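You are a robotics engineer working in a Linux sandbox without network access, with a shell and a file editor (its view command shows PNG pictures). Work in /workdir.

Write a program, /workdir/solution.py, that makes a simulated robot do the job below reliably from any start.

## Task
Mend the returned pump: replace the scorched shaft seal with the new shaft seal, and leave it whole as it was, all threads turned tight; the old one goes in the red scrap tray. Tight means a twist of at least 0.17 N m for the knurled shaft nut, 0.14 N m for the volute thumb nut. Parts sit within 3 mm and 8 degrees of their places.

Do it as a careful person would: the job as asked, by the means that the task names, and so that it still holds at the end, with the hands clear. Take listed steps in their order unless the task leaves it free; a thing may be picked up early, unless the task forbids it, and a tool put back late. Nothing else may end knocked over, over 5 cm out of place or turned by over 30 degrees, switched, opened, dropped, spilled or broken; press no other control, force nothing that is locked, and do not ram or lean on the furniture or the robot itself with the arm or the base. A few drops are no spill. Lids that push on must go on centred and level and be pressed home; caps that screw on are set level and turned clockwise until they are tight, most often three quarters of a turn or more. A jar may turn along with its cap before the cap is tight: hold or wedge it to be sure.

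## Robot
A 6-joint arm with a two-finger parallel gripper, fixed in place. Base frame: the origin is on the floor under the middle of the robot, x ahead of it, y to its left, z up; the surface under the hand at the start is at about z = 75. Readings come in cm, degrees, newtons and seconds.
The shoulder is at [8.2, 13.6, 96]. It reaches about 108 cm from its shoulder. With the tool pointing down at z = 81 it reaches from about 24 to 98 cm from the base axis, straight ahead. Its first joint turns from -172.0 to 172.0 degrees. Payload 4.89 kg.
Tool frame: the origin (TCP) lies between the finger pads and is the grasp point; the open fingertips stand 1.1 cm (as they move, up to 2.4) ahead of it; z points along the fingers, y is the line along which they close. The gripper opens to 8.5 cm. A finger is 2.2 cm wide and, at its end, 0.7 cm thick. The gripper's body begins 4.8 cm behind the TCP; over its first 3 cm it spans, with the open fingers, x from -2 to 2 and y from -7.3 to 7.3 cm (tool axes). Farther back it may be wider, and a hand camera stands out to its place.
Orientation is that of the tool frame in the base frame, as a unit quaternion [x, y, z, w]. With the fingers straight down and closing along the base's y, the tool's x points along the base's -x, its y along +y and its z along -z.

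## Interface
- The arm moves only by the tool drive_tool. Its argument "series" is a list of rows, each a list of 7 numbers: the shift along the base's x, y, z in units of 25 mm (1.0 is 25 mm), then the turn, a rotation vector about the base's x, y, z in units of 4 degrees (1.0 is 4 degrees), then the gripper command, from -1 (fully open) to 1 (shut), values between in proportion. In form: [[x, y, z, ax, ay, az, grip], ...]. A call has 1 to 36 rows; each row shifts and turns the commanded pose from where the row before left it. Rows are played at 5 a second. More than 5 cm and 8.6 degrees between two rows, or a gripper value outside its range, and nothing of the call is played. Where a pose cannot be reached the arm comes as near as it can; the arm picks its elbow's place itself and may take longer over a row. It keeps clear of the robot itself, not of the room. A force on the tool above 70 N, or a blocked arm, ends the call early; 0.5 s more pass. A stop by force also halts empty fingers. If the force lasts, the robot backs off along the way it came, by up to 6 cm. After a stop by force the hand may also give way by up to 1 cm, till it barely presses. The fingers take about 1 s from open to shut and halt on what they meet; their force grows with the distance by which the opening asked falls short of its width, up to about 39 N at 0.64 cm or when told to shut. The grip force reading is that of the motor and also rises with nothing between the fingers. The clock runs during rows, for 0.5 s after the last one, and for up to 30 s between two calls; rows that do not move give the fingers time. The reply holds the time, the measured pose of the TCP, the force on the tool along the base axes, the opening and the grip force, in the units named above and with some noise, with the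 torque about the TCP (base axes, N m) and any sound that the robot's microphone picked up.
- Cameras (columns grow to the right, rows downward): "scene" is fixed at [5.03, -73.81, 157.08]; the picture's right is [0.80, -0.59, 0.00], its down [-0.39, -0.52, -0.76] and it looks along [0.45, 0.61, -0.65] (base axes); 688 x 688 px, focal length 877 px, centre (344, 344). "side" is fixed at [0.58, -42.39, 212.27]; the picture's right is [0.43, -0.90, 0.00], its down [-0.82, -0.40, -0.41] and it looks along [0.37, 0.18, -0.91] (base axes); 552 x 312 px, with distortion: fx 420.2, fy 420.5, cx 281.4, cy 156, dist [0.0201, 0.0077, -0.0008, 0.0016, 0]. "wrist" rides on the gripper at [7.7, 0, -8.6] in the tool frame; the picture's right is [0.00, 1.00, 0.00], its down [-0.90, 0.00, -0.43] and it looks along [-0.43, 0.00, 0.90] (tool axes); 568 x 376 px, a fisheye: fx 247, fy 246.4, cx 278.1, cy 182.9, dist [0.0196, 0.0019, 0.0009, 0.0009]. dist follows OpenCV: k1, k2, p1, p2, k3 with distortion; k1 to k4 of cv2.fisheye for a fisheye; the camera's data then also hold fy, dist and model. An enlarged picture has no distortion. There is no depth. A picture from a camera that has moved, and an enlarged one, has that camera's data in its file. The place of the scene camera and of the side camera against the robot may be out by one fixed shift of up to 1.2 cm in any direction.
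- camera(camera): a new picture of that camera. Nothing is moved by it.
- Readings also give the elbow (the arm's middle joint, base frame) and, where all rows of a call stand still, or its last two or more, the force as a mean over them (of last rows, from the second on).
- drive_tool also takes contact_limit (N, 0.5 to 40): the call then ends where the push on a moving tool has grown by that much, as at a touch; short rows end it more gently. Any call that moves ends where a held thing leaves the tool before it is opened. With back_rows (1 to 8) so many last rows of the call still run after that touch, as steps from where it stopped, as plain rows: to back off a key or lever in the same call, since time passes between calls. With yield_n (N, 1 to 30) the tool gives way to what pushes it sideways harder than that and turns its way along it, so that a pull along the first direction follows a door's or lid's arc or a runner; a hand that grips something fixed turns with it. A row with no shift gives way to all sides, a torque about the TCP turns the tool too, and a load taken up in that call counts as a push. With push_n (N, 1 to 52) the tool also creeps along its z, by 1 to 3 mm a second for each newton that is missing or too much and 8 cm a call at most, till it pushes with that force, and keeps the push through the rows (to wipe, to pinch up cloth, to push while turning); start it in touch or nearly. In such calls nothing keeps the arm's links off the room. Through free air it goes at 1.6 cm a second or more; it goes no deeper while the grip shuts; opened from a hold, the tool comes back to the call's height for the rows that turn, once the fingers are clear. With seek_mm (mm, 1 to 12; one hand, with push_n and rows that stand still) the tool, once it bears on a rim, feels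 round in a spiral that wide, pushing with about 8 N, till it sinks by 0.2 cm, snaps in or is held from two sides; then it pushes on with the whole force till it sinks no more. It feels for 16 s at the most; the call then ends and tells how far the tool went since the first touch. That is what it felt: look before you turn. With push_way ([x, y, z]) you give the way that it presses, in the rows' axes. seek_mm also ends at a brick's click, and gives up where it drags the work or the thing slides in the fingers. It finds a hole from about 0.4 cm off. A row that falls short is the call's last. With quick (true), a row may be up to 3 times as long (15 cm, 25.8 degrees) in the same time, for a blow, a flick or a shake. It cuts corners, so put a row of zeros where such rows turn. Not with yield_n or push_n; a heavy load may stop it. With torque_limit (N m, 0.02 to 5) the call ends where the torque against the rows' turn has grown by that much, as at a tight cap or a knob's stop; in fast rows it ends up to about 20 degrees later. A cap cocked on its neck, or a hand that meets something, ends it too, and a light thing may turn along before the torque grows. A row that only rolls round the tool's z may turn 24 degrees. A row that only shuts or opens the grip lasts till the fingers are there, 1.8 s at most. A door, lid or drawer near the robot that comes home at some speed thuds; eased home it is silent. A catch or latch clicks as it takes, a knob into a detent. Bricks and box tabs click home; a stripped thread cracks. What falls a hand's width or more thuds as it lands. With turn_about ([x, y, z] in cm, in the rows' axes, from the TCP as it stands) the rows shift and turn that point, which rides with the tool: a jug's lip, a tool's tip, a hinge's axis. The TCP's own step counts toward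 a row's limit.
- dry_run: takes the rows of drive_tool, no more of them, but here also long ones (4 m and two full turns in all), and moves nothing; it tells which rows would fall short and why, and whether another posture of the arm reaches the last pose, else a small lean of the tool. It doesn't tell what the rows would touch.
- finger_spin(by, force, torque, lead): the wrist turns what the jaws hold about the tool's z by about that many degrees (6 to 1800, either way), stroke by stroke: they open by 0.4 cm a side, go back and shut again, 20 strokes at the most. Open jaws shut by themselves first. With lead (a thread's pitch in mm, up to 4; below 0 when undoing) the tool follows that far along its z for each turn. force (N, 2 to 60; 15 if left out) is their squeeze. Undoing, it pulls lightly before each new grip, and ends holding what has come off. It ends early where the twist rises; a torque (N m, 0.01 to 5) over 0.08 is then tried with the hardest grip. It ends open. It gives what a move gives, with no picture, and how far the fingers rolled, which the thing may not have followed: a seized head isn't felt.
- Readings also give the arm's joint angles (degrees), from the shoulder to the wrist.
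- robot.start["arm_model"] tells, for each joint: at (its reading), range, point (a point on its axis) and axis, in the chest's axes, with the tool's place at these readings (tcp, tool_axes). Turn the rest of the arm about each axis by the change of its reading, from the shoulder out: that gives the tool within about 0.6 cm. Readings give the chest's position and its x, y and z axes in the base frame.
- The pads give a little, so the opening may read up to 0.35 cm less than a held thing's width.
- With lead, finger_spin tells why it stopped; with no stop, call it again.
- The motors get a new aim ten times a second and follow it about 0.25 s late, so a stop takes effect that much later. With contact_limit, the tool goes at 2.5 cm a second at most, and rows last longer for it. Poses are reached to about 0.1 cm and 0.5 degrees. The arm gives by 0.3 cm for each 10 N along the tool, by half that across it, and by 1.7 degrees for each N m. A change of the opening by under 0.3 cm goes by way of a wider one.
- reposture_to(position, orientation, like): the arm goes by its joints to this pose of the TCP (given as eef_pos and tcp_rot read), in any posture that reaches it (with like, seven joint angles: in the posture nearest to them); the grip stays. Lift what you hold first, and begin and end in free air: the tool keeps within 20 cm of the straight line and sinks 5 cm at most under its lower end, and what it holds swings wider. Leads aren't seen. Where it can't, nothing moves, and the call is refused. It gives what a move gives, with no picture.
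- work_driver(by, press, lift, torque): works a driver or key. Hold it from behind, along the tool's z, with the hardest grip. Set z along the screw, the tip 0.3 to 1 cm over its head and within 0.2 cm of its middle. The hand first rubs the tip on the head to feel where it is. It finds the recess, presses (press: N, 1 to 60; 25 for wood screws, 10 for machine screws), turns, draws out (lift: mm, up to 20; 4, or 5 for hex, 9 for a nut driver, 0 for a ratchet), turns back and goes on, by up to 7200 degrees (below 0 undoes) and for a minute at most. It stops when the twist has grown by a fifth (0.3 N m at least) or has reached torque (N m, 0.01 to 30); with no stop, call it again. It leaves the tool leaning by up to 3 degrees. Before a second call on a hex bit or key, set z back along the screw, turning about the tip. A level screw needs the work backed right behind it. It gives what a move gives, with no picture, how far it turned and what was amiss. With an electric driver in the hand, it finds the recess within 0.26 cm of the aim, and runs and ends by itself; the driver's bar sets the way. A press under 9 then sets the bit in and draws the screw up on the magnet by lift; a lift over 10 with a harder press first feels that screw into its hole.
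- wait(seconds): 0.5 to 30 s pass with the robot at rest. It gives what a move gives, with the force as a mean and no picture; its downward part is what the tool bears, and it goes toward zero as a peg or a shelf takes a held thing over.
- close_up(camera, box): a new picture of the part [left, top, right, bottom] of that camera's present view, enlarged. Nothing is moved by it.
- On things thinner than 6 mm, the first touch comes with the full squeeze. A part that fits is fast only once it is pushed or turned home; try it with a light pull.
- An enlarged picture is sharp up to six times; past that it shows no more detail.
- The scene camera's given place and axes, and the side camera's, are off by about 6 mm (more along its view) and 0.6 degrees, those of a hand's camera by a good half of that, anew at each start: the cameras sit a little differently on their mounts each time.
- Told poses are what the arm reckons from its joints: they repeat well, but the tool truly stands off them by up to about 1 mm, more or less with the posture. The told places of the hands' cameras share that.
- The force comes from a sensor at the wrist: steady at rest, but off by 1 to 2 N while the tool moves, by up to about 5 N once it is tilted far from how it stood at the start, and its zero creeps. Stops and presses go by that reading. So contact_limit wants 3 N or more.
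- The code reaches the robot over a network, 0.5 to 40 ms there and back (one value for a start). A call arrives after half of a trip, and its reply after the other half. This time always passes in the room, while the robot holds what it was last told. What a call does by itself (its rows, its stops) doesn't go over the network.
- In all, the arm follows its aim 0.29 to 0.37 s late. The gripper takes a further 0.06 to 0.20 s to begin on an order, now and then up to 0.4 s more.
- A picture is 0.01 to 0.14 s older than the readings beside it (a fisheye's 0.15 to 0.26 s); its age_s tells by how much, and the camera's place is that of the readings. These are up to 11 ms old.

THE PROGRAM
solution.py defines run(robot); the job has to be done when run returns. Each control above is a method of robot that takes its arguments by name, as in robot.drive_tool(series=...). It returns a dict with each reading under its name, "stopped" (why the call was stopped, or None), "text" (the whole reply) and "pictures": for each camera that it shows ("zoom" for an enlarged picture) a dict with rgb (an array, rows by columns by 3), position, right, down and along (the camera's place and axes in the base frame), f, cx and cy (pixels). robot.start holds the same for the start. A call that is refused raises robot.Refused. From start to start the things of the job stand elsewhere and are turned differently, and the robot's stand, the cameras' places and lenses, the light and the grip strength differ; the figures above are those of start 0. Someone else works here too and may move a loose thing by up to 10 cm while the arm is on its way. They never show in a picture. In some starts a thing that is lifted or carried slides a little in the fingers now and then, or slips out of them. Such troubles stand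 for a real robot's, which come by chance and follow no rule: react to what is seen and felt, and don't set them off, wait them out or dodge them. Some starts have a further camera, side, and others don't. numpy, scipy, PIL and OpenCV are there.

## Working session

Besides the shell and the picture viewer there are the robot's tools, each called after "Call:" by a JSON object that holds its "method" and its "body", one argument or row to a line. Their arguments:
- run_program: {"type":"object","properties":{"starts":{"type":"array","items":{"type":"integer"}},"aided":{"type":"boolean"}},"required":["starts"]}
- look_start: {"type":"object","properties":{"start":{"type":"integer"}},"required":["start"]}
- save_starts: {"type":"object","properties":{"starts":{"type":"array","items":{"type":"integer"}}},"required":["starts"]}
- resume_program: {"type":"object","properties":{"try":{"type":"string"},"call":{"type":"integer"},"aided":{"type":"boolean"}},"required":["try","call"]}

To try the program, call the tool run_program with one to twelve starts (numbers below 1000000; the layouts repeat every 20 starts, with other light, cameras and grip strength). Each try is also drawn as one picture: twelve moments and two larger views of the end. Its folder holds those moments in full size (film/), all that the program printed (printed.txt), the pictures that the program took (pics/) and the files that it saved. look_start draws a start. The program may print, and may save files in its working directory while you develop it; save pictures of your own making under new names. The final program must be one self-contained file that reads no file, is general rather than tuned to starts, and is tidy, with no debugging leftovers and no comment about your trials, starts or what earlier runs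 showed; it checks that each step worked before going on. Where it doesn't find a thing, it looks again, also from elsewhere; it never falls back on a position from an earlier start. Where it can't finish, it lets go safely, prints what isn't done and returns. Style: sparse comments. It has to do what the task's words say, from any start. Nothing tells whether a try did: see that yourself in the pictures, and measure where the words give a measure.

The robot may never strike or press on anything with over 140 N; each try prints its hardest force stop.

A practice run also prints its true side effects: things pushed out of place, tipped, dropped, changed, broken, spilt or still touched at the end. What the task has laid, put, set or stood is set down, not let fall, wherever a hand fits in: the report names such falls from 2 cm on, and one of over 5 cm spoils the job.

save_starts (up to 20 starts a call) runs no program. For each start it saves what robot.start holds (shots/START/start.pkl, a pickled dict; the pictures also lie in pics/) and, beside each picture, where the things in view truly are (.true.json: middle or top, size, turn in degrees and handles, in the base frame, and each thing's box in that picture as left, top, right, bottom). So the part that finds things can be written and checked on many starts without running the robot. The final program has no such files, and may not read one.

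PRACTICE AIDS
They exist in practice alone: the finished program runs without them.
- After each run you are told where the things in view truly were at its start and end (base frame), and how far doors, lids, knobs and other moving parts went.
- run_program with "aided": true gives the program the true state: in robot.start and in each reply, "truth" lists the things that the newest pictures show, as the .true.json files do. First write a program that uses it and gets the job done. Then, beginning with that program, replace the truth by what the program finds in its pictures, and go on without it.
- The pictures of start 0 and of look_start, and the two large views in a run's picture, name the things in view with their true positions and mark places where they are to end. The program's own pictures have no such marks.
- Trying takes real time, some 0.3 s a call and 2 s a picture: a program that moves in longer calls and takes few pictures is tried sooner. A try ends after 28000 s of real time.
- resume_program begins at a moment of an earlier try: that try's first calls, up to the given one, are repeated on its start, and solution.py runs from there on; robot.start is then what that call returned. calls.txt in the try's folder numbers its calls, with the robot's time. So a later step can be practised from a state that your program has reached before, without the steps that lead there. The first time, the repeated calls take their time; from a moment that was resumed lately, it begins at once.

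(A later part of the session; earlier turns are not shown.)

View /workdir/t.png

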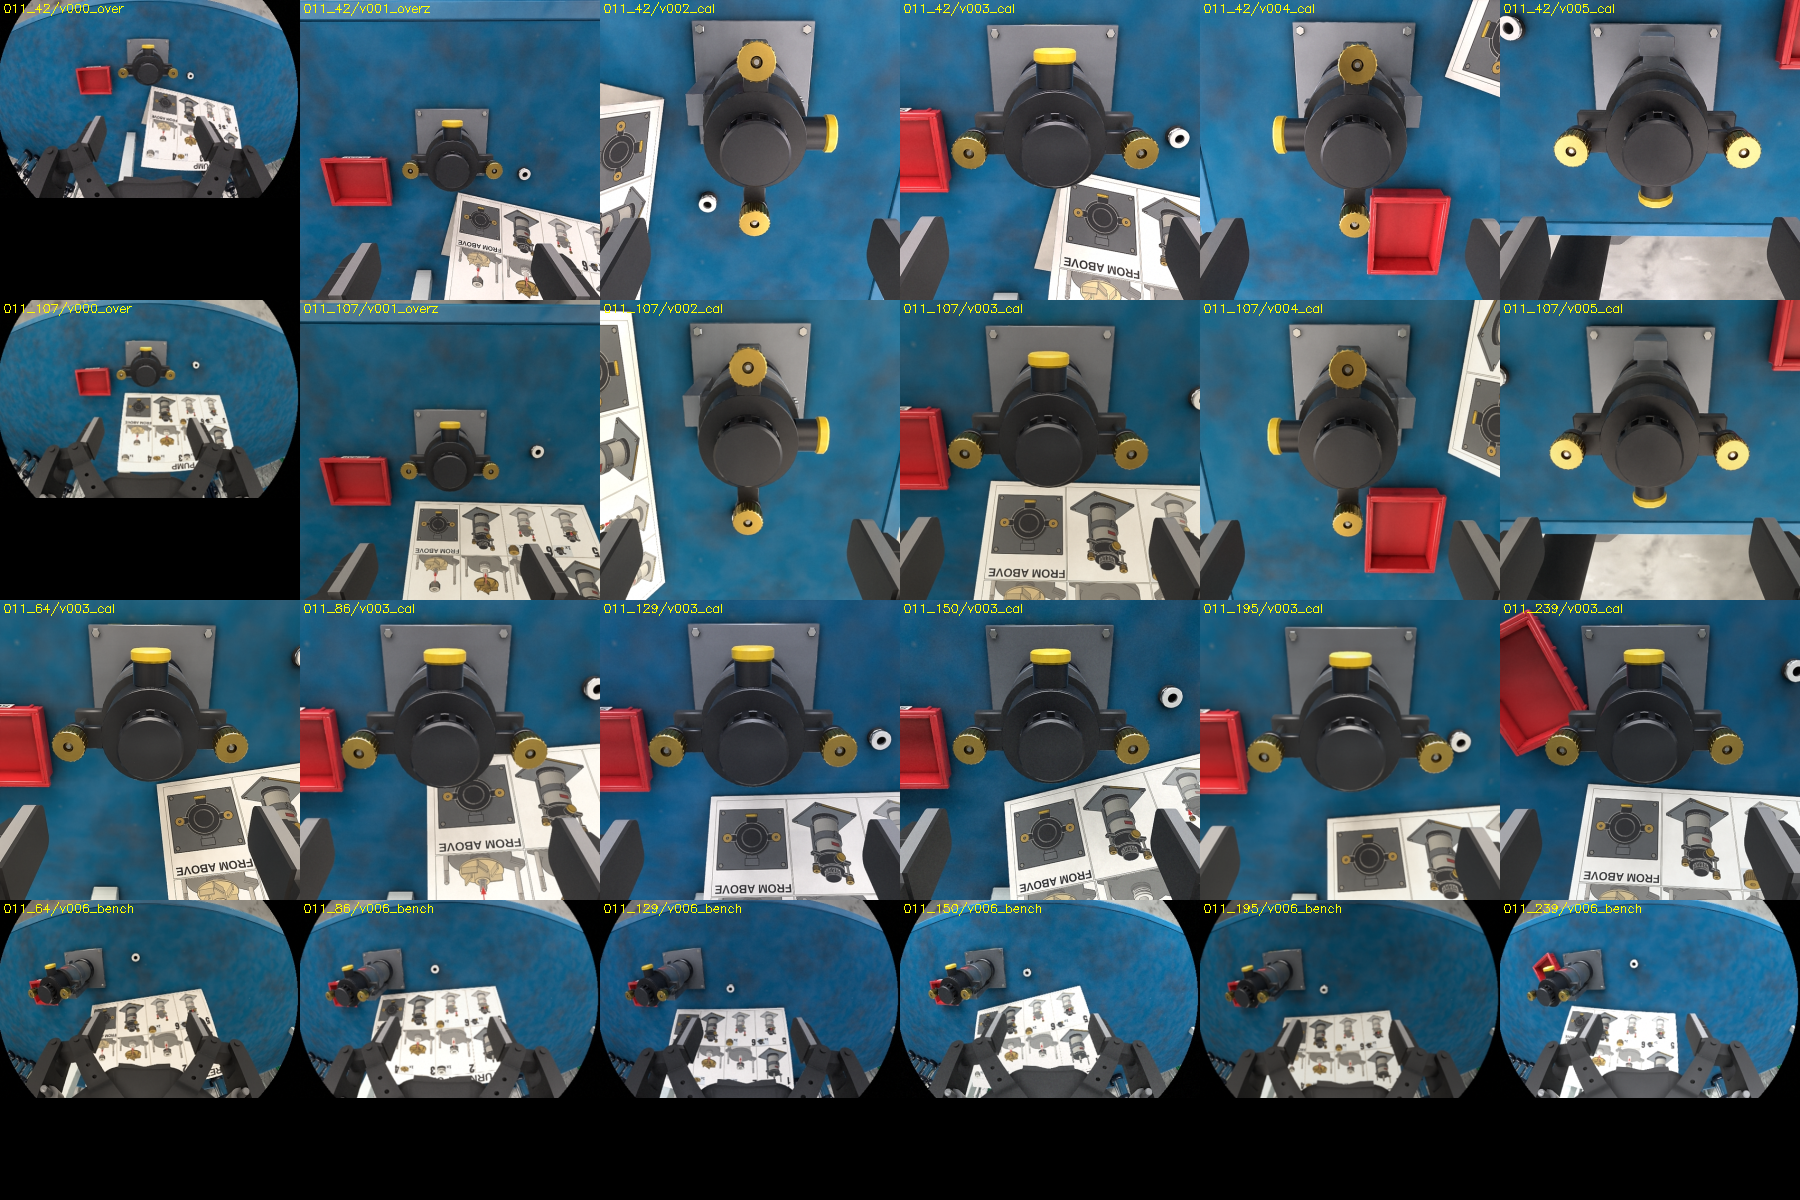

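```bash
cd /workdir; ls; cat aided.py
```

```text
aided.py
devlib.py
e1.py
e2.py
e3.py
e4.py
e5.py
e6.py
e7.py
geo.py
m0.png
m1.png
mk.sh
mont.py
pics
runs
shots
solution.py
start0
t.png
tile.py
vw.py
import pickle
import numpy as np, cv2
from scipy.spatial.transform import Rotation as Rot
np.set_printoptions(precision=2,suppress=True,linewidth=200)
UP=np.array([0,0,1.])
def down(yaw):
    c,s=np.cos(np.radians(yaw)),np.sin(np.radians(yaw))
    return np.array([[c,s,0],[s,-c,0],[0,0,-1.]])
def wrap(a): return (a+180)%360-180
def gcmd(w): return float(np.clip(1-2*w/8.5,-1,1))
def proj(c,P):
    d=P-c['position']; x,y,z=d@c['right'],d@c['down'],d@c['along']
    r=np.hypot(x,y)+1e-9; th=np.arctan2(r,z); k=c['dist']
    td=th*(1+k[0]*th**2+k[1]*th**4+k[2]*th**6+k[3]*th**8)
    return c['f']*td*x/r+c['cx'],c['fy']*td*y/r+c['cy']
class Lost(Exception): pass
class A:
    def __init__(s,robot):
        s.r=robot; s.g=-1; s.take(robot.start); s.n=0; s.T={}
        s.c0=robot.start['pictures']['wrist']
        s.mt=s.R.T@(s.c0['position']-s.p); s.mR=s.R.T@np.array([s.c0[k] for k in('right','down','along')]).T
    def take(s,r,tag=None):
        if 'eef_pos' in r:
            s.last=r; s.p=np.array(r['eef_pos'],float); s.R=Rot.from_quat(r['tcp_rot']).as_matrix()
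        extra=[l[:100] for l in r['text'].split('\n') if not l.startswith(('time_s','eef_pos','tcp_rot','wrist_force','torque:','grip_','joint','elbow','chest','mean f','stops so'))]
        if tag or extra:
            print(f"{tag}: t={r.get('time_s')} p={r.get('eef_pos')} yaw={s.yaw:.1f} F={r.get('wrist_force')} Tz={r['torque'][2]} w={r.get('grip_width')} gf={r.get('grip_force')} {extra}")
        return r
    @property
    def yaw(s): return np.degrees(np.arctan2(s.R[1,0],s.R[0,0]))
    @property
    def q7(s): return s.last['joint angles'][6]
    def q1(s,p):
        d=p[:2]-[6,0]; return np.degrees(np.arctan2(d[1],d[0])-np.arcsin(13.3/np.linalg.norm(d)))
    def drive(s,rows,tag=None,**kw):
        rows=[[float(x) for x in r] for r in rows]; s.g=rows[-1][6]
        for i in range(0,len(rows),36):
            r=s.take(s.r.drive_tool(series=rows[i:i+36],**kw),tag)
            if r['stopped']:
                if 'left the tool' in r['stopped']: raise Lost()
                break
        return r
    def still(s,g=None,n=1): return [[0]*6+[s.g if g is None else g]]*n
    def roll(s,deg,g,step=23.9):
        n=max(1,int(np.ceil(abs(deg)/step))); return [[0,0,0,0,0,deg/n/4,g]]*n
    def go(s,*ps,yaw=None,g=None,step=4.0,tag=None,rest=0,**kw):
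        if g is not None: s.g=g
        yaw=s.yaw if yaw is None else yaw
        ps=[s.p]+[np.array(p,float) for p in ps]
        q1=s.q1(ps[-1]); turn=(q1-s.q1(s.p))-(wrap(q1-yaw+180)-s.q7); turn+=wrap(yaw-s.yaw-turn)
        lev=Rot.from_matrix(down(s.yaw)@s.R.T).as_rotvec(degrees=True)
        rows=[]
        L=[np.linalg.norm(b-a) for a,b in zip(ps,ps[1:])]; big=int(np.argmax([np.linalg.norm((b-a)[:2]) for a,b in zip(ps,ps[1:])]))
        for i,(a,b) in enumerate(zip(ps,ps[1:])):
            t=turn if i==big else 0
            n=max(1,int(np.ceil(max(L[i]/step,abs(t)/8))))
            if abs(t)>8*n-8 and abs(t)>60:
                keep=np.sign(t)*8*max(1,int(np.ceil(L[i]/step))); rows+=s.roll(t-keep,s.g); t=keep; n=max(1,int(np.ceil(L[i]/step)))
            rows+=[[*((b-a)/n/2.5),0,0,t/n/4,s.g] for _ in range(n)]
        rows=[[0,0,0,*(lev/4),s.g]]*int(np.linalg.norm(lev)>0.3)+rows
        return s.drive(rows+s.still(n=rest),tag,**kw)
    def settle(s,p,yaw=None):
        p=np.array(p,float)
        for i in range(3):
            if np.linalg.norm((s.p-p)[:2])<0.06: break
            s.go(s.p+0.7*(p-s.p),yaw=yaw)
    def look(s,P,half,tag):
        R=s.R@s.mR; c=dict(s.c0,position=s.p+s.R@s.mt,right=R[:,0],down=R[:,1],along=R[:,2])
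        if P is None: r=s.r.camera(camera='wrist'); pic=r['pictures']['wrist']
        else:
            u,v=proj(c,np.array(P,float)); v=np.clip(v,half,376-half)
            r=s.r.close_up(camera='wrist',box=[int(u-half),int(v-half),int(u+half),int(v+half)]); pic=r['pictures']['zoom']
        s.truth=r.get('truth',[])
        pickle.dump(dict(pic=pic,truth=s.truth,p=s.p,R=s.R,w=s.last['grip_width'],tag=tag,P=P),open(f'v{s.n:03d}_{tag}.pkl','wb')); s.n+=1
    def true(s,name,near):
        c=[t for t in s.truth if name in t['name'] and 'centre' in t]
        if not c: return None
        return min(c,key=lambda t:np.linalg.norm(np.array(t['centre'][:2])-near[:2]))
# name, width, height, tcp over top, opening
PART=dict(thumb=('thumb',2.2,1.7,1.2,3.3),shaft=('knurled',2.4,1.7,1.2,3.5),imp=('impeller',1.9,1.8,1.8,3.0),old=('scorched',2.6,1.8,.85,3.8),new=('new shaft',2.6,1.8,.85,3.8),vol=('pump volute',4.4,6.2,.5,5.8))
def axis(t):
    c=np.array(t['centre'])
    if t['name']=='pump volute':
        y=np.radians(t['yaw']+90); c=c+1.12*np.array([np.cos(y),np.sin(y),0])
    c[2]=t['foot_top_z'][1]; return c
def run(robot):
    a=A(robot)
    try: job(a,robot)
    except Lost:
        print('LOST',a.last['text'])
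        for i in range(2):
            robot.wait(seconds=1.5); a.look(None,0,'lost'); print([(t['name'],t['centre'],t['tilt']) for t in a.truth if 'centre' in t])
def job(a,robot):
    T=robot.start['truth']
    n=[np.array(t['centre']) for t in T if 'thumb' in t['name']]; O=(n[0]+n[1])/2; O[2]=0
    y=[t for t in T if t['name']=='pump volute'][0]['yaw']+90; ev=np.array([np.cos(np.radians(y)),np.sin(np.radians(y)),0]); eu=np.cross(UP,ev)
    W=lambda v,u,z:O+v*ev+u*eu+z*UP
    Y=y+180; HI=104
    a.go([*O[:2],a.p[2]],W(0,0,115),yaw=Y,g=gcmd(8.5),rest=1)
    a.look(None,0,'over'); a.look(W(0,0,96),130,'overz')
    seal=np.array([t for t in T+a.truth if 'new' in t['name']][0]['centre'])
    for k,dy in enumerate((90,0,-90,-180) if wrap(a.q1(O)-Y+180)<0 else (-90,0,90,180)):
        if abs(wrap(a.q1(O)-Y-dy+180))>168: dy*=0.9
        a.go(W(0,0,106),yaw=Y+dy,rest=1); a.look(W(0,0,96.7),105,'cal')
    a.go(W(0,0,101.5),yaw=Y,g=1,rest=2); a.go(W(0,0,99),step=0.1,contact_limit=3,tag='touch'); a.go(W(0,0,HI))
    a.go(W(-2,22,HI+4),yaw=Y,g=-1,rest=1); a.look(None,0,'bench')
    spots=[W(v,u,75) for v,u in [(-10,16),(-3,17),(4,17),(-10,23),(-3,24),(4,24),(-10,30),(-3,31),(4,31)]]
    spots=[p for p in spots if np.linalg.norm((p-seal)[:2])>7.5]
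    where=dict(vol=W(-4,40,75),t1=spots[0],t2=spots[1],shaft=spots[2],imp=spots[4],new=seal)
    def inhand(kind,tag):
        a.look(a.p-UP*PART[kind][3],dict(vol=125,imp=80).get(kind,48),tag+'_'+kind)
        t=a.true(PART[kind][0],a.p); d=a.R.T@(axis(t)-a.p)
        print('   inhand',kind,tag,d,'tilt',t['tilt'],'yaw',t['yaw']); return axis(t)-a.p,t
    def take_off(kind,top,pitch=0):
        nm,w,h,over,op=PART[kind]; o=gcmd(op)
        a.go([*a.p[:2],HI],[*top[:2],HI],top+UP*5.5,yaw=Y,g=o,rest=1)
        a.look(top,dict(vol=125,imp=80).get(kind,48),'seat_'+kind)
        a.go(top+UP*(over+0.6),step=1.5); a.settle(top+UP*(over+.6))
        a.go(top+UP*over,step=0.3,contact_limit=5,tag='down '+kind)
        if pitch:
            for k in range(10):
                z=top+UP*(over+min(k,6)*pitch*330/360)
                pre=a.still(o)+[[*((z-a.p)/2.5),0,0,0,o]] if k else []
                a.drive(pre+a.roll(a.q7-165,o)+a.still(o)+a.still(1)+a.roll(330,1))
                if k>=5:
                    r=a.go(a.p+UP*0.6,step=0.2,contact_limit=5,tag=f'pull{k}')
                    if not r['stopped']: break
            a.go(a.p+UP*1.6,step=1)
            a.go([*top[:2],HI-1],yaw=Y,rest=1)
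        else:
            a.drive(a.still(1)+a.still(1),'grip '+kind)
            a.go([*top[:2],dict(vol=104,imp=100.5,old=99.5)[kind]],step=0.5,contact_limit=15,tag='lift',rest=1)
        inhand(kind,'off')
    def put_down(kind,p,yaw=Y):
        nm,w,h,over,op=PART[kind]
        hi=HI+(3 if kind=='vol' else -2)
        a.go([*a.p[:2],hi],[*p[:2],hi],p+UP*(h+over+1.5),yaw=yaw,rest=1)
        inhand(kind,'low')
        a.go(p+UP*(h+over-0.6),step=0.25,contact_limit=4,tag='setdown '+kind)
        a.drive(a.still(gcmd(op))); a.go(p+UP*(h+6),rest=1)
        a.look(p+UP*h,dict(vol=125,imp=80).get(kind,60),'parked_'+kind)
    def pick(kind,p):
        nm,w,h,over,op=PART[kind]; o=gcmd(op)
        p=np.array([*p[:2],75+h]); yaw=Y
        a.go([*a.p[:2],HI],[*p[:2],HI],yaw=Y,g=o,rest=1); a.look(None,0,'far_'+kind)
        for i in range(3):
            t=a.true(nm,p); q=axis(t)
            if np.linalg.norm((q-p)[:2])>0.5: print('   MOVED',kind,q-p,'hand',a.p-p,t)
            elif i: break
            p=q
            if kind=='vol': yaw=t['yaw']+270
            d=p-O
            if np.linalg.norm(d[:2])<14.5: yaw=np.degrees(np.arctan2(d[1],d[0]))+(90 if d@eu>0 else -90)
            a.go([*p[:2],a.p[2]],p+UP*5.5,yaw=yaw,rest=1); a.look(p,dict(vol=125,imp=80).get(kind,60),'bench_'+kind)
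        a.go(q+UP*(over+0.6),step=1.5); a.settle(q+UP*(over+.6)); a.go(q+UP*over,step=0.3,contact_limit=5)
        a.drive(a.still(1)+a.still(1),'pick '+kind)
    def fit(kind,top,clear,pitch=0):
        nm,w,h,over,op=PART[kind]; o=gcmd(op)
        hi=HI+(3 if kind=='vol' else -2)
        a.go([*a.p[:2],hi],[*top[:2],hi],top+UP*(over+clear),yaw=Y,rest=1)
        d,t=inhand(kind,'fit')
        a.settle(top+UP*(over+clear))
        r=a.go(top+UP*(over-0.4),step=0.3,contact_limit=5,tag='fit '+kind)
        inhand(kind,'on')
        if pitch:
            g=gcmd(w-0.2)
            for k in range(10):
                z=top+UP*(over+max(5.5-k,0)*pitch)
                pre=a.still(o)+[[*((z-a.p)/2.5),0,0,0,o]] if k else []
                a.drive(pre+a.roll(a.q7+165,o if k else 1)+a.still(o if k else 1)+a.still(g))
                r=a.drive(a.roll(-330,g),torque_limit=0.07)
                if r['stopped']: break
            z=top+UP*over
            a.drive(a.still(o)+[[*((z-a.p)/2.5),0,0,0,o]]+a.roll(a.q7+60,o)+a.still(o)+a.still(1)+a.still(1),f'regrip after {k}')
            a.drive(a.roll(-70,1,2.5),'final',torque_limit=0.22)
        a.drive(a.still(o)); a.go(top+UP*5.5,yaw=Y,rest=1); a.look(top,dict(vol=125,imp=80).get(kind,48),'done_'+kind)
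        print('   done',a.true(nm,top),'want',top)
    N1,N2=W(0,5.4,96.7),W(0,-5.4,96.7)
    take_off('thumb',N1,.1); put_down('thumb',where['t1'])
    take_off('thumb',N2,.1); put_down('thumb',where['t2'])
    take_off('vol',W(0,0,97.2)); put_down('vol',where['vol'])
    take_off('shaft',W(0,0,96.3),.125); put_down('shaft',where['shaft'])
    take_off('imp',W(0,0,94.6)); put_down('imp',where['imp'])
    take_off('old',W(0,0,92.8))
    tray=np.array([t for t in T if 'tray' in t['name'] and 'top' in t][0]['top'])
    a.go([*a.p[:2],HI-2],[*tray[:2],HI-2],rest=1); a.look(None,0,'tray')
    tray=np.array([t for t in a.truth+T if 'tray' in t['name'] and 'top' in t][0]['top'])
    put_down('old',tray)
    pick('new',where['new']); fit('new',W(0,0,92.8),5.6)
    pick('imp',where['imp']); fit('imp',W(0,0,94.6),3.8)
    pick('shaft',where['shaft']); fit('shaft',W(0,0,96.3),2.2,.125)
    pick('vol',where['vol']); fit('vol',W(0,0,97.2),6.3)
    pick('thumb',where['t1']); fit('thumb',N1,2.3,.1)
    pick('thumb',where['t2']); fit('thumb',N2,2.3,.1)
    a.go([*a.p[:2],112]); a.look(W(0,0,96),105,'end')
```

```bash
cd /workdir; cat vw.py; cat tile.py; ls runs/010_start0 | head -100; ls runs/011_start107; ls shots/0 shots/0/pics
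```

```text
import sys,cv2,numpy as np,pickle
def sheet(ims,n,sz,out='t.png',labels=None):
    o=[]
    for i,im in enumerate(ims):
        h,w=im.shape[:2]; k=sz/max(h,w); im=cv2.resize(np.ascontiguousarray(im),(int(w*k),int(h*k)),interpolation=cv2.INTER_AREA if k<1 else cv2.INTER_CUBIC)
        if im.ndim==2: im=np.dstack([im]*3)
        if labels: cv2.putText(im,labels[i],(3,12),0,0.4,(255,255,0),1)
        o.append(im)
    H=max(i.shape[0] for i in o)
    o=[np.pad(i,((0,H-i.shape[0]),(0,sz-i.shape[1]),(0,0))) for i in o]
    while len(o)%n: o.append(np.zeros_like(o[0]))
    cv2.imwrite(out,np.vstack([np.hstack(o[i:i+n]) for i in range(0,len(o),n)])[:,:,::-1])
if __name__=='__main__':
    fs=sys.argv[3:]
    sheet([pickle.load(open(f,'rb'))['pic']['rgb'] for f in fs],int(sys.argv[1]),int(sys.argv[2]),labels=[f.replace('runs/','').replace('start','')[:-4] for f in fs])
import sys,cv2,numpy as np
out=sys.argv[1]; n=int(sys.argv[2]); sz=int(sys.argv[3]); fs=sys.argv[4:]
ims=[]
for f in fs:
    im=cv2.imread(f); h,w=im.shape[:2]; k=sz/max(h,w); im=cv2.resize(im,(int(w*k),int(h*k)),interpolation=cv2.INTER_AREA if k<1 else cv2.INTER_CUBIC)
    cv2.putText(im,f.split('/')[-1][:-4],(3,14),0,0.45,(0,255,255),1); ims.append(im)
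H=max(i.shape[0] for i in ims)
ims=[np.pad(i,((0,H-i.shape[0]),(0,sz-i.shape[1]),(0,0))) for i in ims]
while len(ims)%n: ims.append(np.zeros_like(ims[0]))
cv2.imwrite(out,np.vstack([np.hstack(ims[i:i+n]) for i in range(0,len(ims),n)]))
calls.txt
film
film.png
pics
printed.txt
solution.py
v000_over.pkl
v001_overz.pkl
v002_cal.pkl
v003_cal.pkl
v004_cal.pkl
v005_cal.pkl
v006_bench.pkl
v007_seat_thumb.pkl
v008_off_thumb.pkl
v009_low_thumb.pkl
v010_parked_thumb.pkl
v011_seat_thumb.pkl
v012_off_thumb.pkl
v013_low_thumb.pkl
v014_parked_thumb.pkl
v015_seat_vol.pkl
v016_off_vol.pkl
v017_low_vol.pkl
v018_parked_vol.pkl
v019_seat_shaft.pkl
v020_off_shaft.pkl
v021_low_shaft.pkl
v022_parked_shaft.pkl
v023_seat_imp.pkl
v024_off_imp.pkl
v025_low_imp.pkl
v026_parked_imp.pkl
v027_seat_old.pkl
v028_off_old.pkl
v029_tray.pkl
v030_low_old.pkl
v031_parked_old.pkl
v032_far_new.pkl
v033_bench_new.pkl
v034_fit_new.pkl
v035_on_new.pkl
v036_done_new.pkl
v037_far_imp.pkl
v038_bench_imp.pkl
v039_fit_imp.pkl
v040_on_imp.pkl
v041_done_imp.pkl
v042_far_shaft.pkl
v043_bench_shaft.pkl
v044_fit_shaft.pkl
v045_on_shaft.pkl
v046_lost.pkl
v047_lost.pkl
calls.txt
film
film.png
pics
printed.txt
solution.py
v000_over.pkl
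v001_overz.pkl
v002_cal.pkl
v003_cal.pkl
v004_cal.pkl
v005_cal.pkl
v006_bench.pkl
v007_bench_new.pkl
v008_low_new.pkl
v009_bench_new.pkl
v010_lost.pkl
v011_lost.pkl
shots/0:
pics
start.pkl

shots/0/pics:
000_scene.json
000_scene.png
000_scene.true.json
000_side.json
000_side.png
000_side.true.json
000_wrist.json
000_wrist.png
000_wrist.true.json
```

```bash
cd /workdir; python3 vw.py 5 380 runs/010_start1/v0{00,01,02,06,07,08,10,15,16,18,19,20,22,23,24}_*.pkl
```

```text
(no output)
```

View /workdir/t.png

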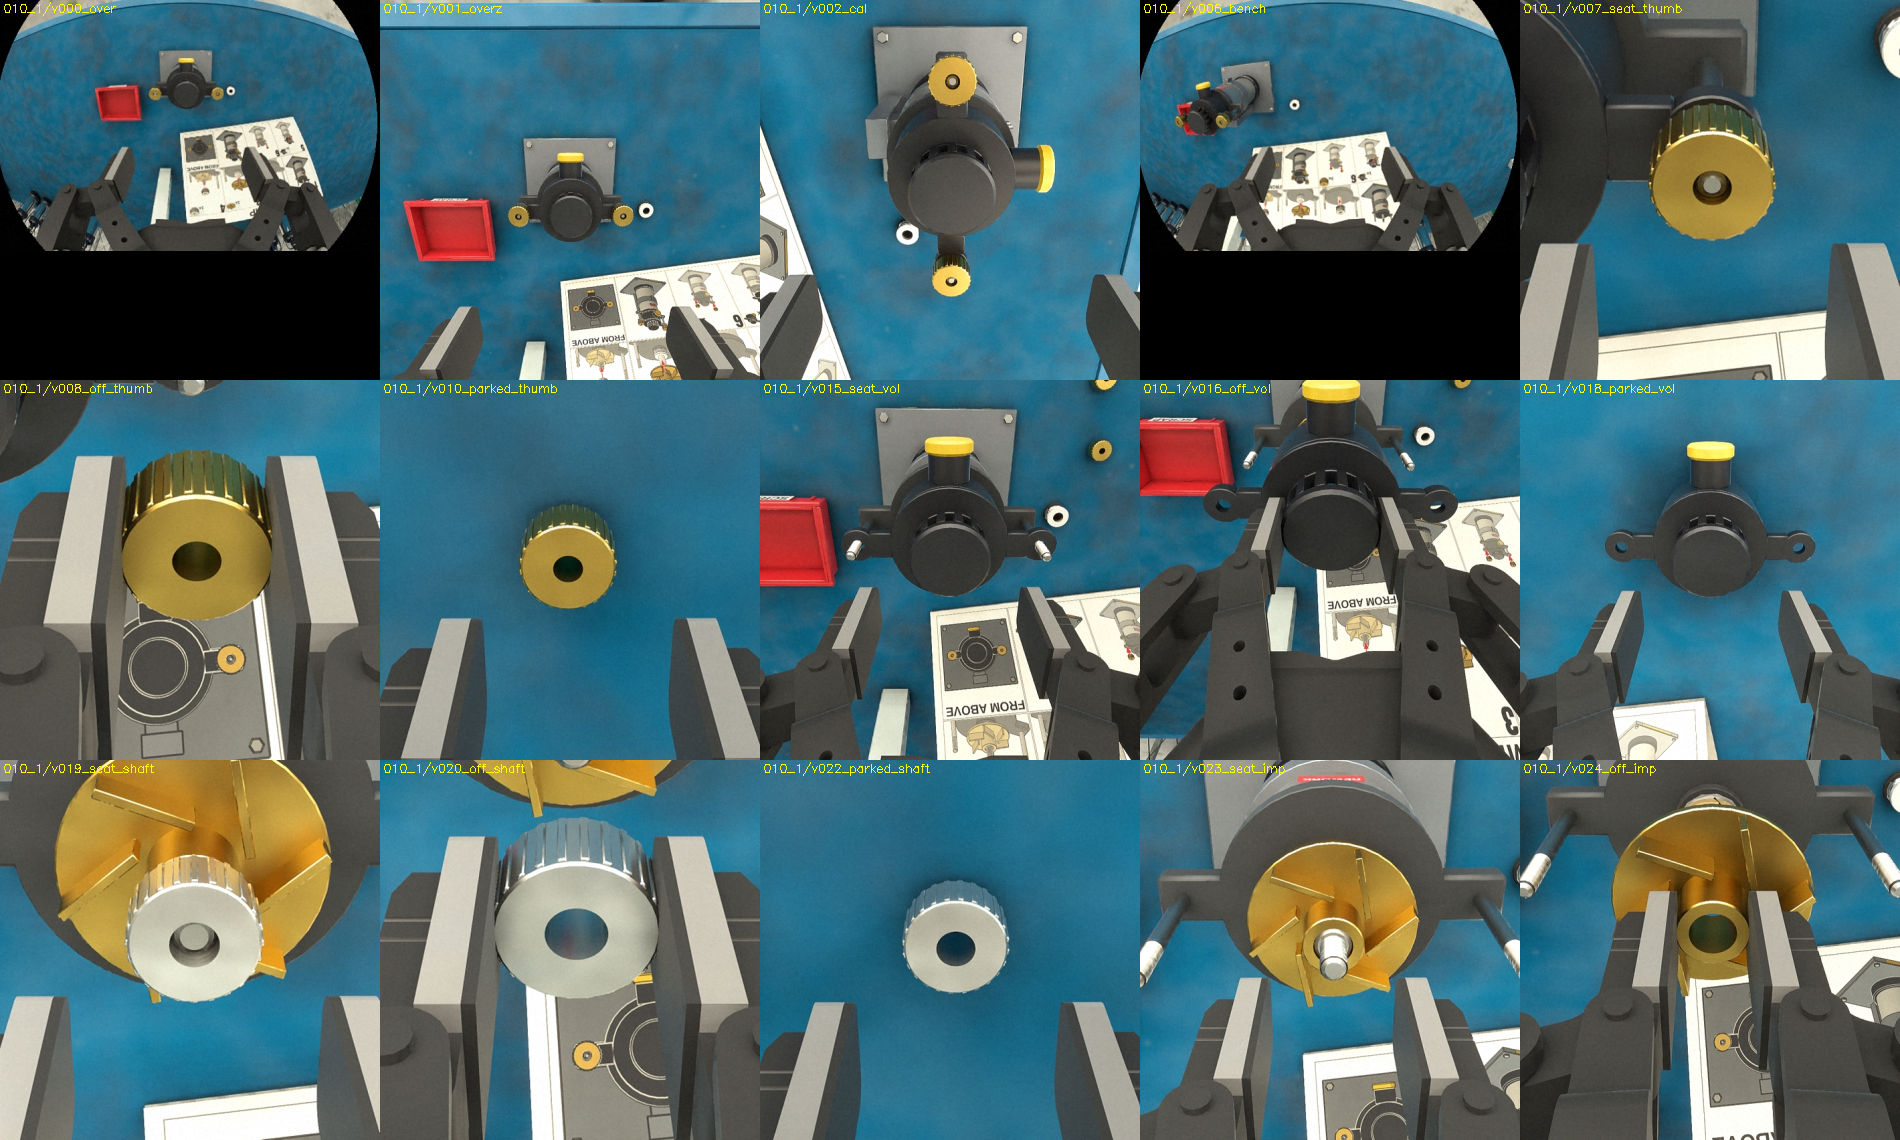

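```bash
cd /workdir; python3 vw.py 5 380 runs/010_start1/v0{26,27,28,29,31,32,33,34,36,38,39,41,44,46,49}_*.pkl; ls runs/010_start1 | tail -22
```

```text
v043_bench_shaft.pkl
v044_fit_shaft.pkl
v045_on_shaft.pkl
v046_done_shaft.pkl
v047_far_vol.pkl
v048_bench_vol.pkl
v049_fit_vol.pkl
v050_on_vol.pkl
v051_done_vol.pkl
v052_far_thumb.pkl
v053_bench_thumb.pkl
v054_bench_thumb.pkl
v055_bench_thumb.pkl
v056_fit_thumb.pkl
v057_on_thumb.pkl
v058_done_thumb.pkl
v059_far_thumb.pkl
v060_bench_thumb.pkl
v061_fit_thumb.pkl
v062_on_thumb.pkl
v063_done_thumb.pkl
v064_end.pkl
```

View /workdir/t.png

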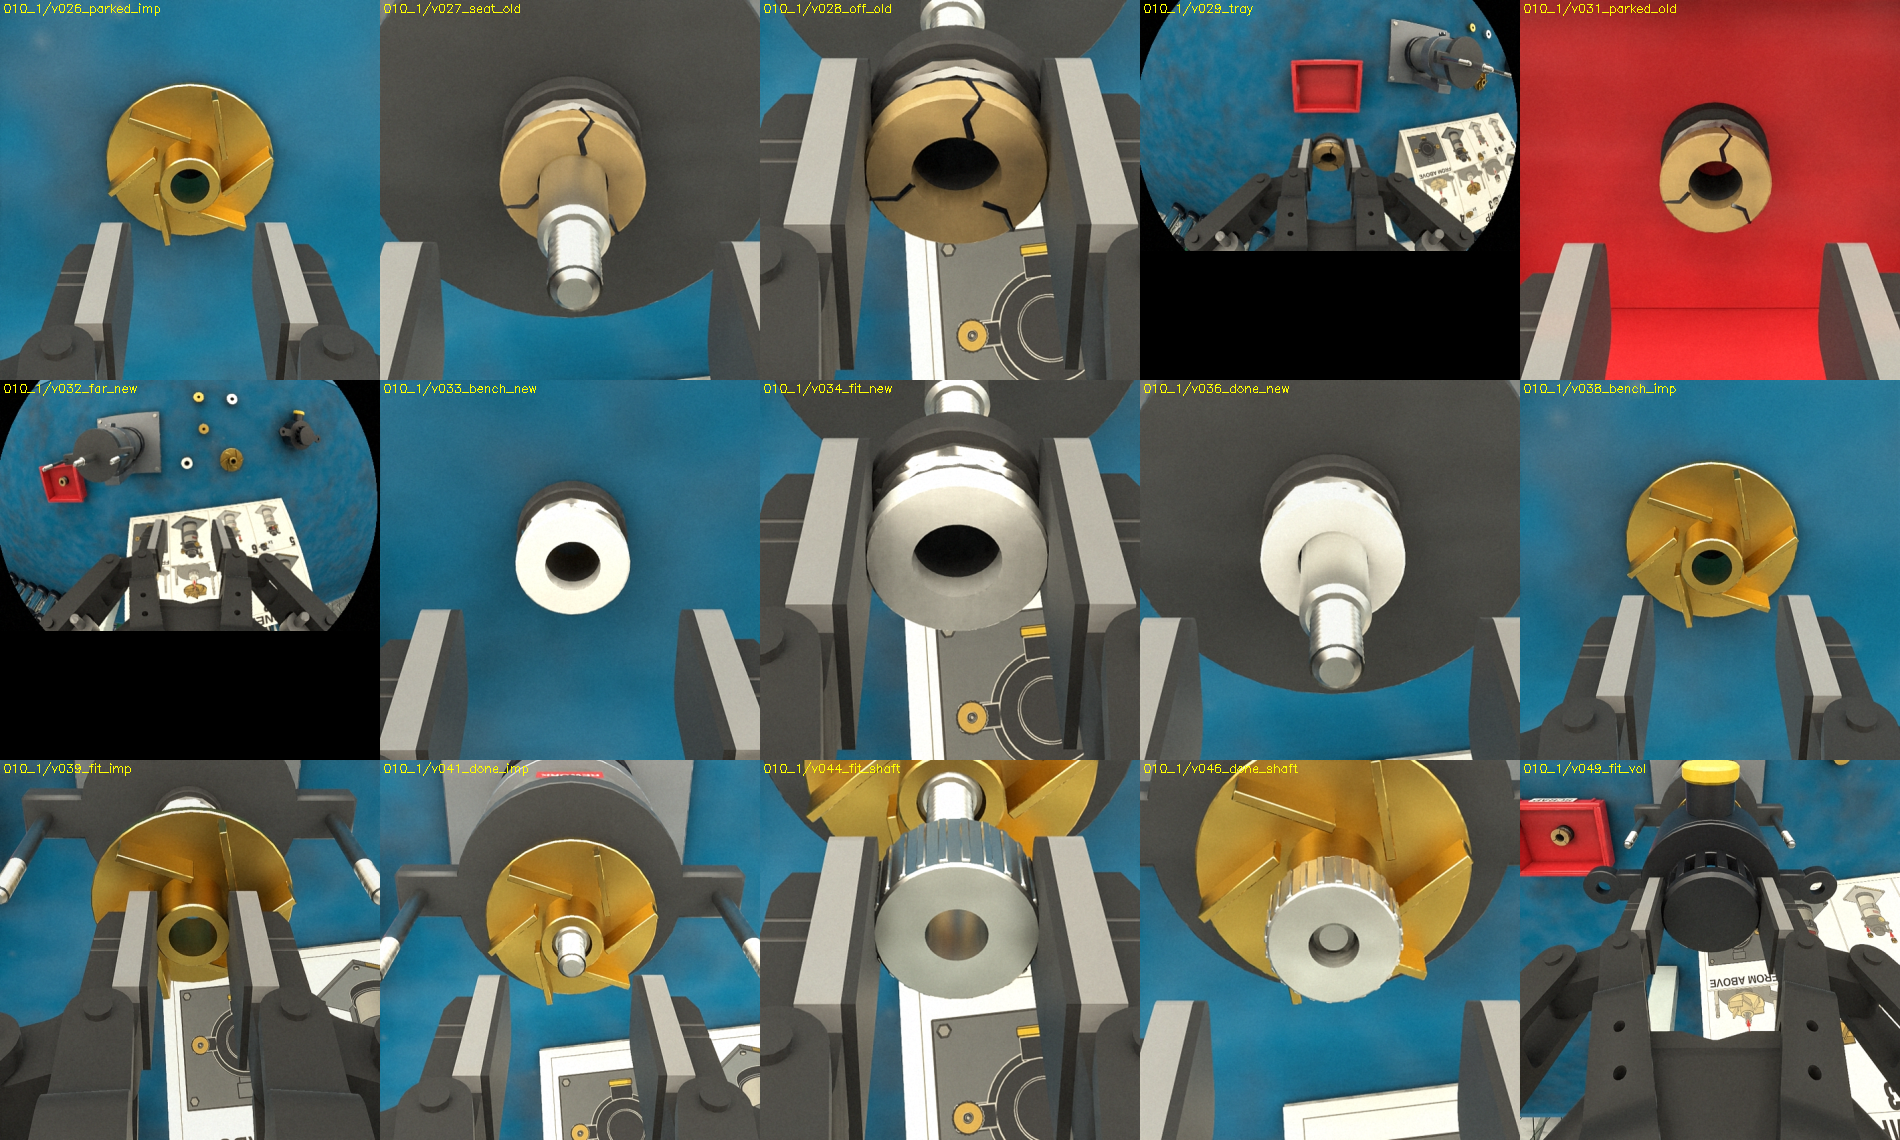

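```bash
cd /workdir; python3 - <<'E'
import pickle,numpy as np
np.set_printoptions(precision=4,suppress=True,linewidth=200)
d=pickle.load(open('runs/010_start1/v007_seat_thumb.pkl','rb'))
print({k:(v.shape if k=='rgb' else v) for k,v in d['pic'].items()})
print(d['truth'][:3],d['p'],d['w'])
d=pickle.load(open('runs/010_start1/v000_over.pkl','rb'))
print({k:(v.shape if k=='rgb' else v) for k,v in d['pic'].items()})
for t in d['truth']: print(t)
s=pickle.load(open('shots/0/start.pkl','rb'))
print(s.keys()); 
for k,p in s['pictures'].items(): print(k,{k:(v.shape if k=='rgb' else v) for k,v in p.items()})
print(s['arm_model'])
E
ls runs/010_start1/pics | head -5; cat runs/010_start1/pics/$(ls runs/010_start1/pics | grep json | sed -n 6p); cat mk.sh; cat geo.py | head -60
```

```text
{'position': array([ 22.44, -54.56, 110.92]), 'right': array([ 0.7054,  0.7088, -0.0026]), 'down': array([ 0.6405, -0.636 ,  0.4304]), 'along': array([ 0.3034, -0.3052, -0.9027]), 'f': 1417.1, 'cx': 266.1, 'cy': 216.6, 'age_s': 0.166, 'rgb': (568, 568, 3)}
[{'name': 'new shaft seal', 'centre': [36.9, -57.4, 75.9], 'size': [2.6, 2.6, 1.8], 'yaw': -169.0, 'tilt': 0, 'foot_top_z': [75.0, 76.8]}, {'name': 'pump volute', 'centre': [23.2, -62.8, 94.1], 'size': [12.8, 9.3, 6.2], 'yaw': -135.0, 'tilt': 0, 'foot_top_z': [91.0, 97.2]}, {'name': 'knurled shaft nut', 'centre': [24.0, -63.6, 95.4], 'size': [2.4, 2.4, 1.7], 'yaw': -135.0, 'tilt': 0, 'foot_top_z': [94.6, 96.3]}] [ 27.86 -59.89 102.25] 3.26
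{'position': array([ 18.66, -58.32, 123.71]), 'right': array([0.7097, 0.7045, 0.0024]), 'down': array([ 0.6348, -0.6408,  0.4316]), 'along': array([ 0.3057, -0.3049, -0.902 ]), 'f': 247.0, 'cx': 278.1, 'cy': 182.9, 'fy': 246.4, 'dist': array([0.0196, 0.0019, 0.0009, 0.0009]), 'model': 'fisheye', 'age_s': 0.153, 'rgb': (376, 568, 3)}
{'name': 'new shaft seal', 'centre': [36.9, -57.4, 75.9], 'size': [2.6, 2.6, 1.8], 'yaw': -169.0, 'tilt': 0, 'foot_top_z': [75.0, 76.8]}
{'name': 'pump volute', 'centre': [23.2, -62.8, 94.1], 'size': [12.8, 9.3, 6.2], 'yaw': -135.0, 'tilt': 0, 'foot_top_z': [91.0, 97.2]}
{'name': 'volute thumb nut', 'centre': [27.9, -59.8, 95.8], 'size': [2.2, 2.2, 1.7], 'yaw': -135.0, 'tilt': 0, 'foot_top_z': [95.0, 96.7]}
{'name': 'volute thumb nut', 'centre': [20.2, -67.5, 95.8], 'size': [2.2, 2.2, 1.7], 'yaw': -135.0, 'tilt': 0, 'foot_top_z': [95.0, 96.7]}
{'name': 'red scrap tray', 'top': [14.8, -84.1, 75.4], 'size': [11.8, 8.8], 'yaw': -135.0}
{'name': 'red scrap tray', 'centre': [14.8, -84.1, 76.7], 'size': [13.0, 10.0, 3.5], 'yaw': -135.0, 'tilt': 0, 'foot_top_z': [75.0, 78.5]}
dict_keys(['stopped', 'text', 'time_s', 'eef_pos', 'tcp_rot', 'wrist_force', 'torque', 'grip_width', 'grip_force', 'joint angles', 'elbow', 'chest position', 'chest axes', 'pictures', 'arm_model'])
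scene {'position': array([  5.03, -73.81, 157.08]), 'right': array([ 0.8041, -0.5945,  0.    ]), 'down': array([-0.3851, -0.5208, -0.7619]), 'along': array([ 0.453 ,  0.6126, -0.6477]), 'f': 876.7, 'cx': 344.0, 'cy': 344.0, 'age_s': 0.076, 'rgb': (688, 688, 3)}
wrist {'position': array([ 39.46,   6.98, 128.13]), 'right': array([-0.0002,  1.    ,  0.    ]), 'down': array([0.9025, 0.0002, 0.4306]), 'along': array([ 0.4306,  0.0001, -0.9025]), 'f': 247.0, 'cx': 278.1, 'cy': 182.9, 'fy': 246.4, 'dist': array([0.0196, 0.0019, 0.0009, 0.0009]), 'model': 'fisheye', 'age_s': 0.195, 'rgb': (376, 568, 3)}
side {'position': array([  0.58, -42.39, 212.27]), 'right': array([ 0.4328, -0.9015,  0.    ]), 'down': array([-0.8232, -0.3952, -0.4075]), 'along': array([ 0.3674,  0.1764, -0.9132]), 'f': 420.2, 'cx': 281.4, 'cy': 156.0, 'fy': 420.5, 'dist': array([ 0.0201,  0.0077, -0.0008,  0.0016,  0.    ]), 'model': 'radial', 'age_s': 0.112, 'rgb': (312, 552, 3)}
{'at': [-9.06, -12.51, 0.0, 93.41, 80.92, 90.01, -9.04], 'range': [[-170.0, 170.0], [-95.0, 112.0], [0.0, 0.0], [2.0, 164.0], [-66.0, 273.0], [-170.0, 170.0], [-175.0, 175.0]], 'point': [[6.0, 0.0, 0.0], [8.17, 13.63, 0.0], [8.17, 13.63, 0.0], [-2.98, 2.14, 41.49], [35.24, -3.95, 47.69], [37.24, 8.59, 47.69], [47.12, 7.01, 37.7]], 'axis': [[0.0, 0.0, 1.0], [0.1574, 0.9875, 0.0], [0.0, 0.0, 0.0], [0.1574, 0.9875, 0.0], [-0.1574, -0.9875, 0.0], [-0.9875, 0.1574, -0.0004], [0.0004, -0.0002, -1.0]], 'slides': [False, False, False, False, False, False, False], 'tcp': [47.13, 7.01, 23.49], 'tool_axes': [[-1.0, 0.0002, -0.0004], [0.0002, 1.0, -0.0002], [0.0004, -0.0002, -1.0]]}
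000_scene.json
000_scene.png
000_side.json
000_side.png
000_wrist.json
{"position": [18.68, -69.2, 114.64], "right": [-0.7074, 0.7068, 0.0011], "down": [0.6378, 0.6378, 0.4318], "along": [0.3045, 0.3063, -0.9019], "f": 582.4, "cx": 281.1, "cy": 317.0, "age_s": 0.156}#!/bin/bash
cat devlib.py "$1" > solution.py
import pickle,numpy as np
s=pickle.load(open('shots/0/start.pkl','rb')); c=s['pictures']['scene']
def bp(c,u,v,z):
    d=c['along']+c['right']*(u-c['cx'])/c['f']+c['down']*(v-c['cy'])/c['f']
    return (c['position']+d*(z-c['position'][2])/d[2]).round(1)
for n,(u,v,z) in dict(edge1=(0,310,75),edge2=(277,688,75),edge1b=(0,335,75),edge2b=(255,688,75),plate1=(293,503,76),plate2=(371,589,76),plate3=(465,530,76),card1=(308,308,75),card2=(483,487,75),cardtop1=(395,128,101.5),cardtop2=(613,275,101.5),post=(640,435,75),post2=(147,73,75),seal=(294,426,76.8),pump=(445,130,75),cord=(625,155,95)).items(): print(n,bp(c,u,v,z))
```

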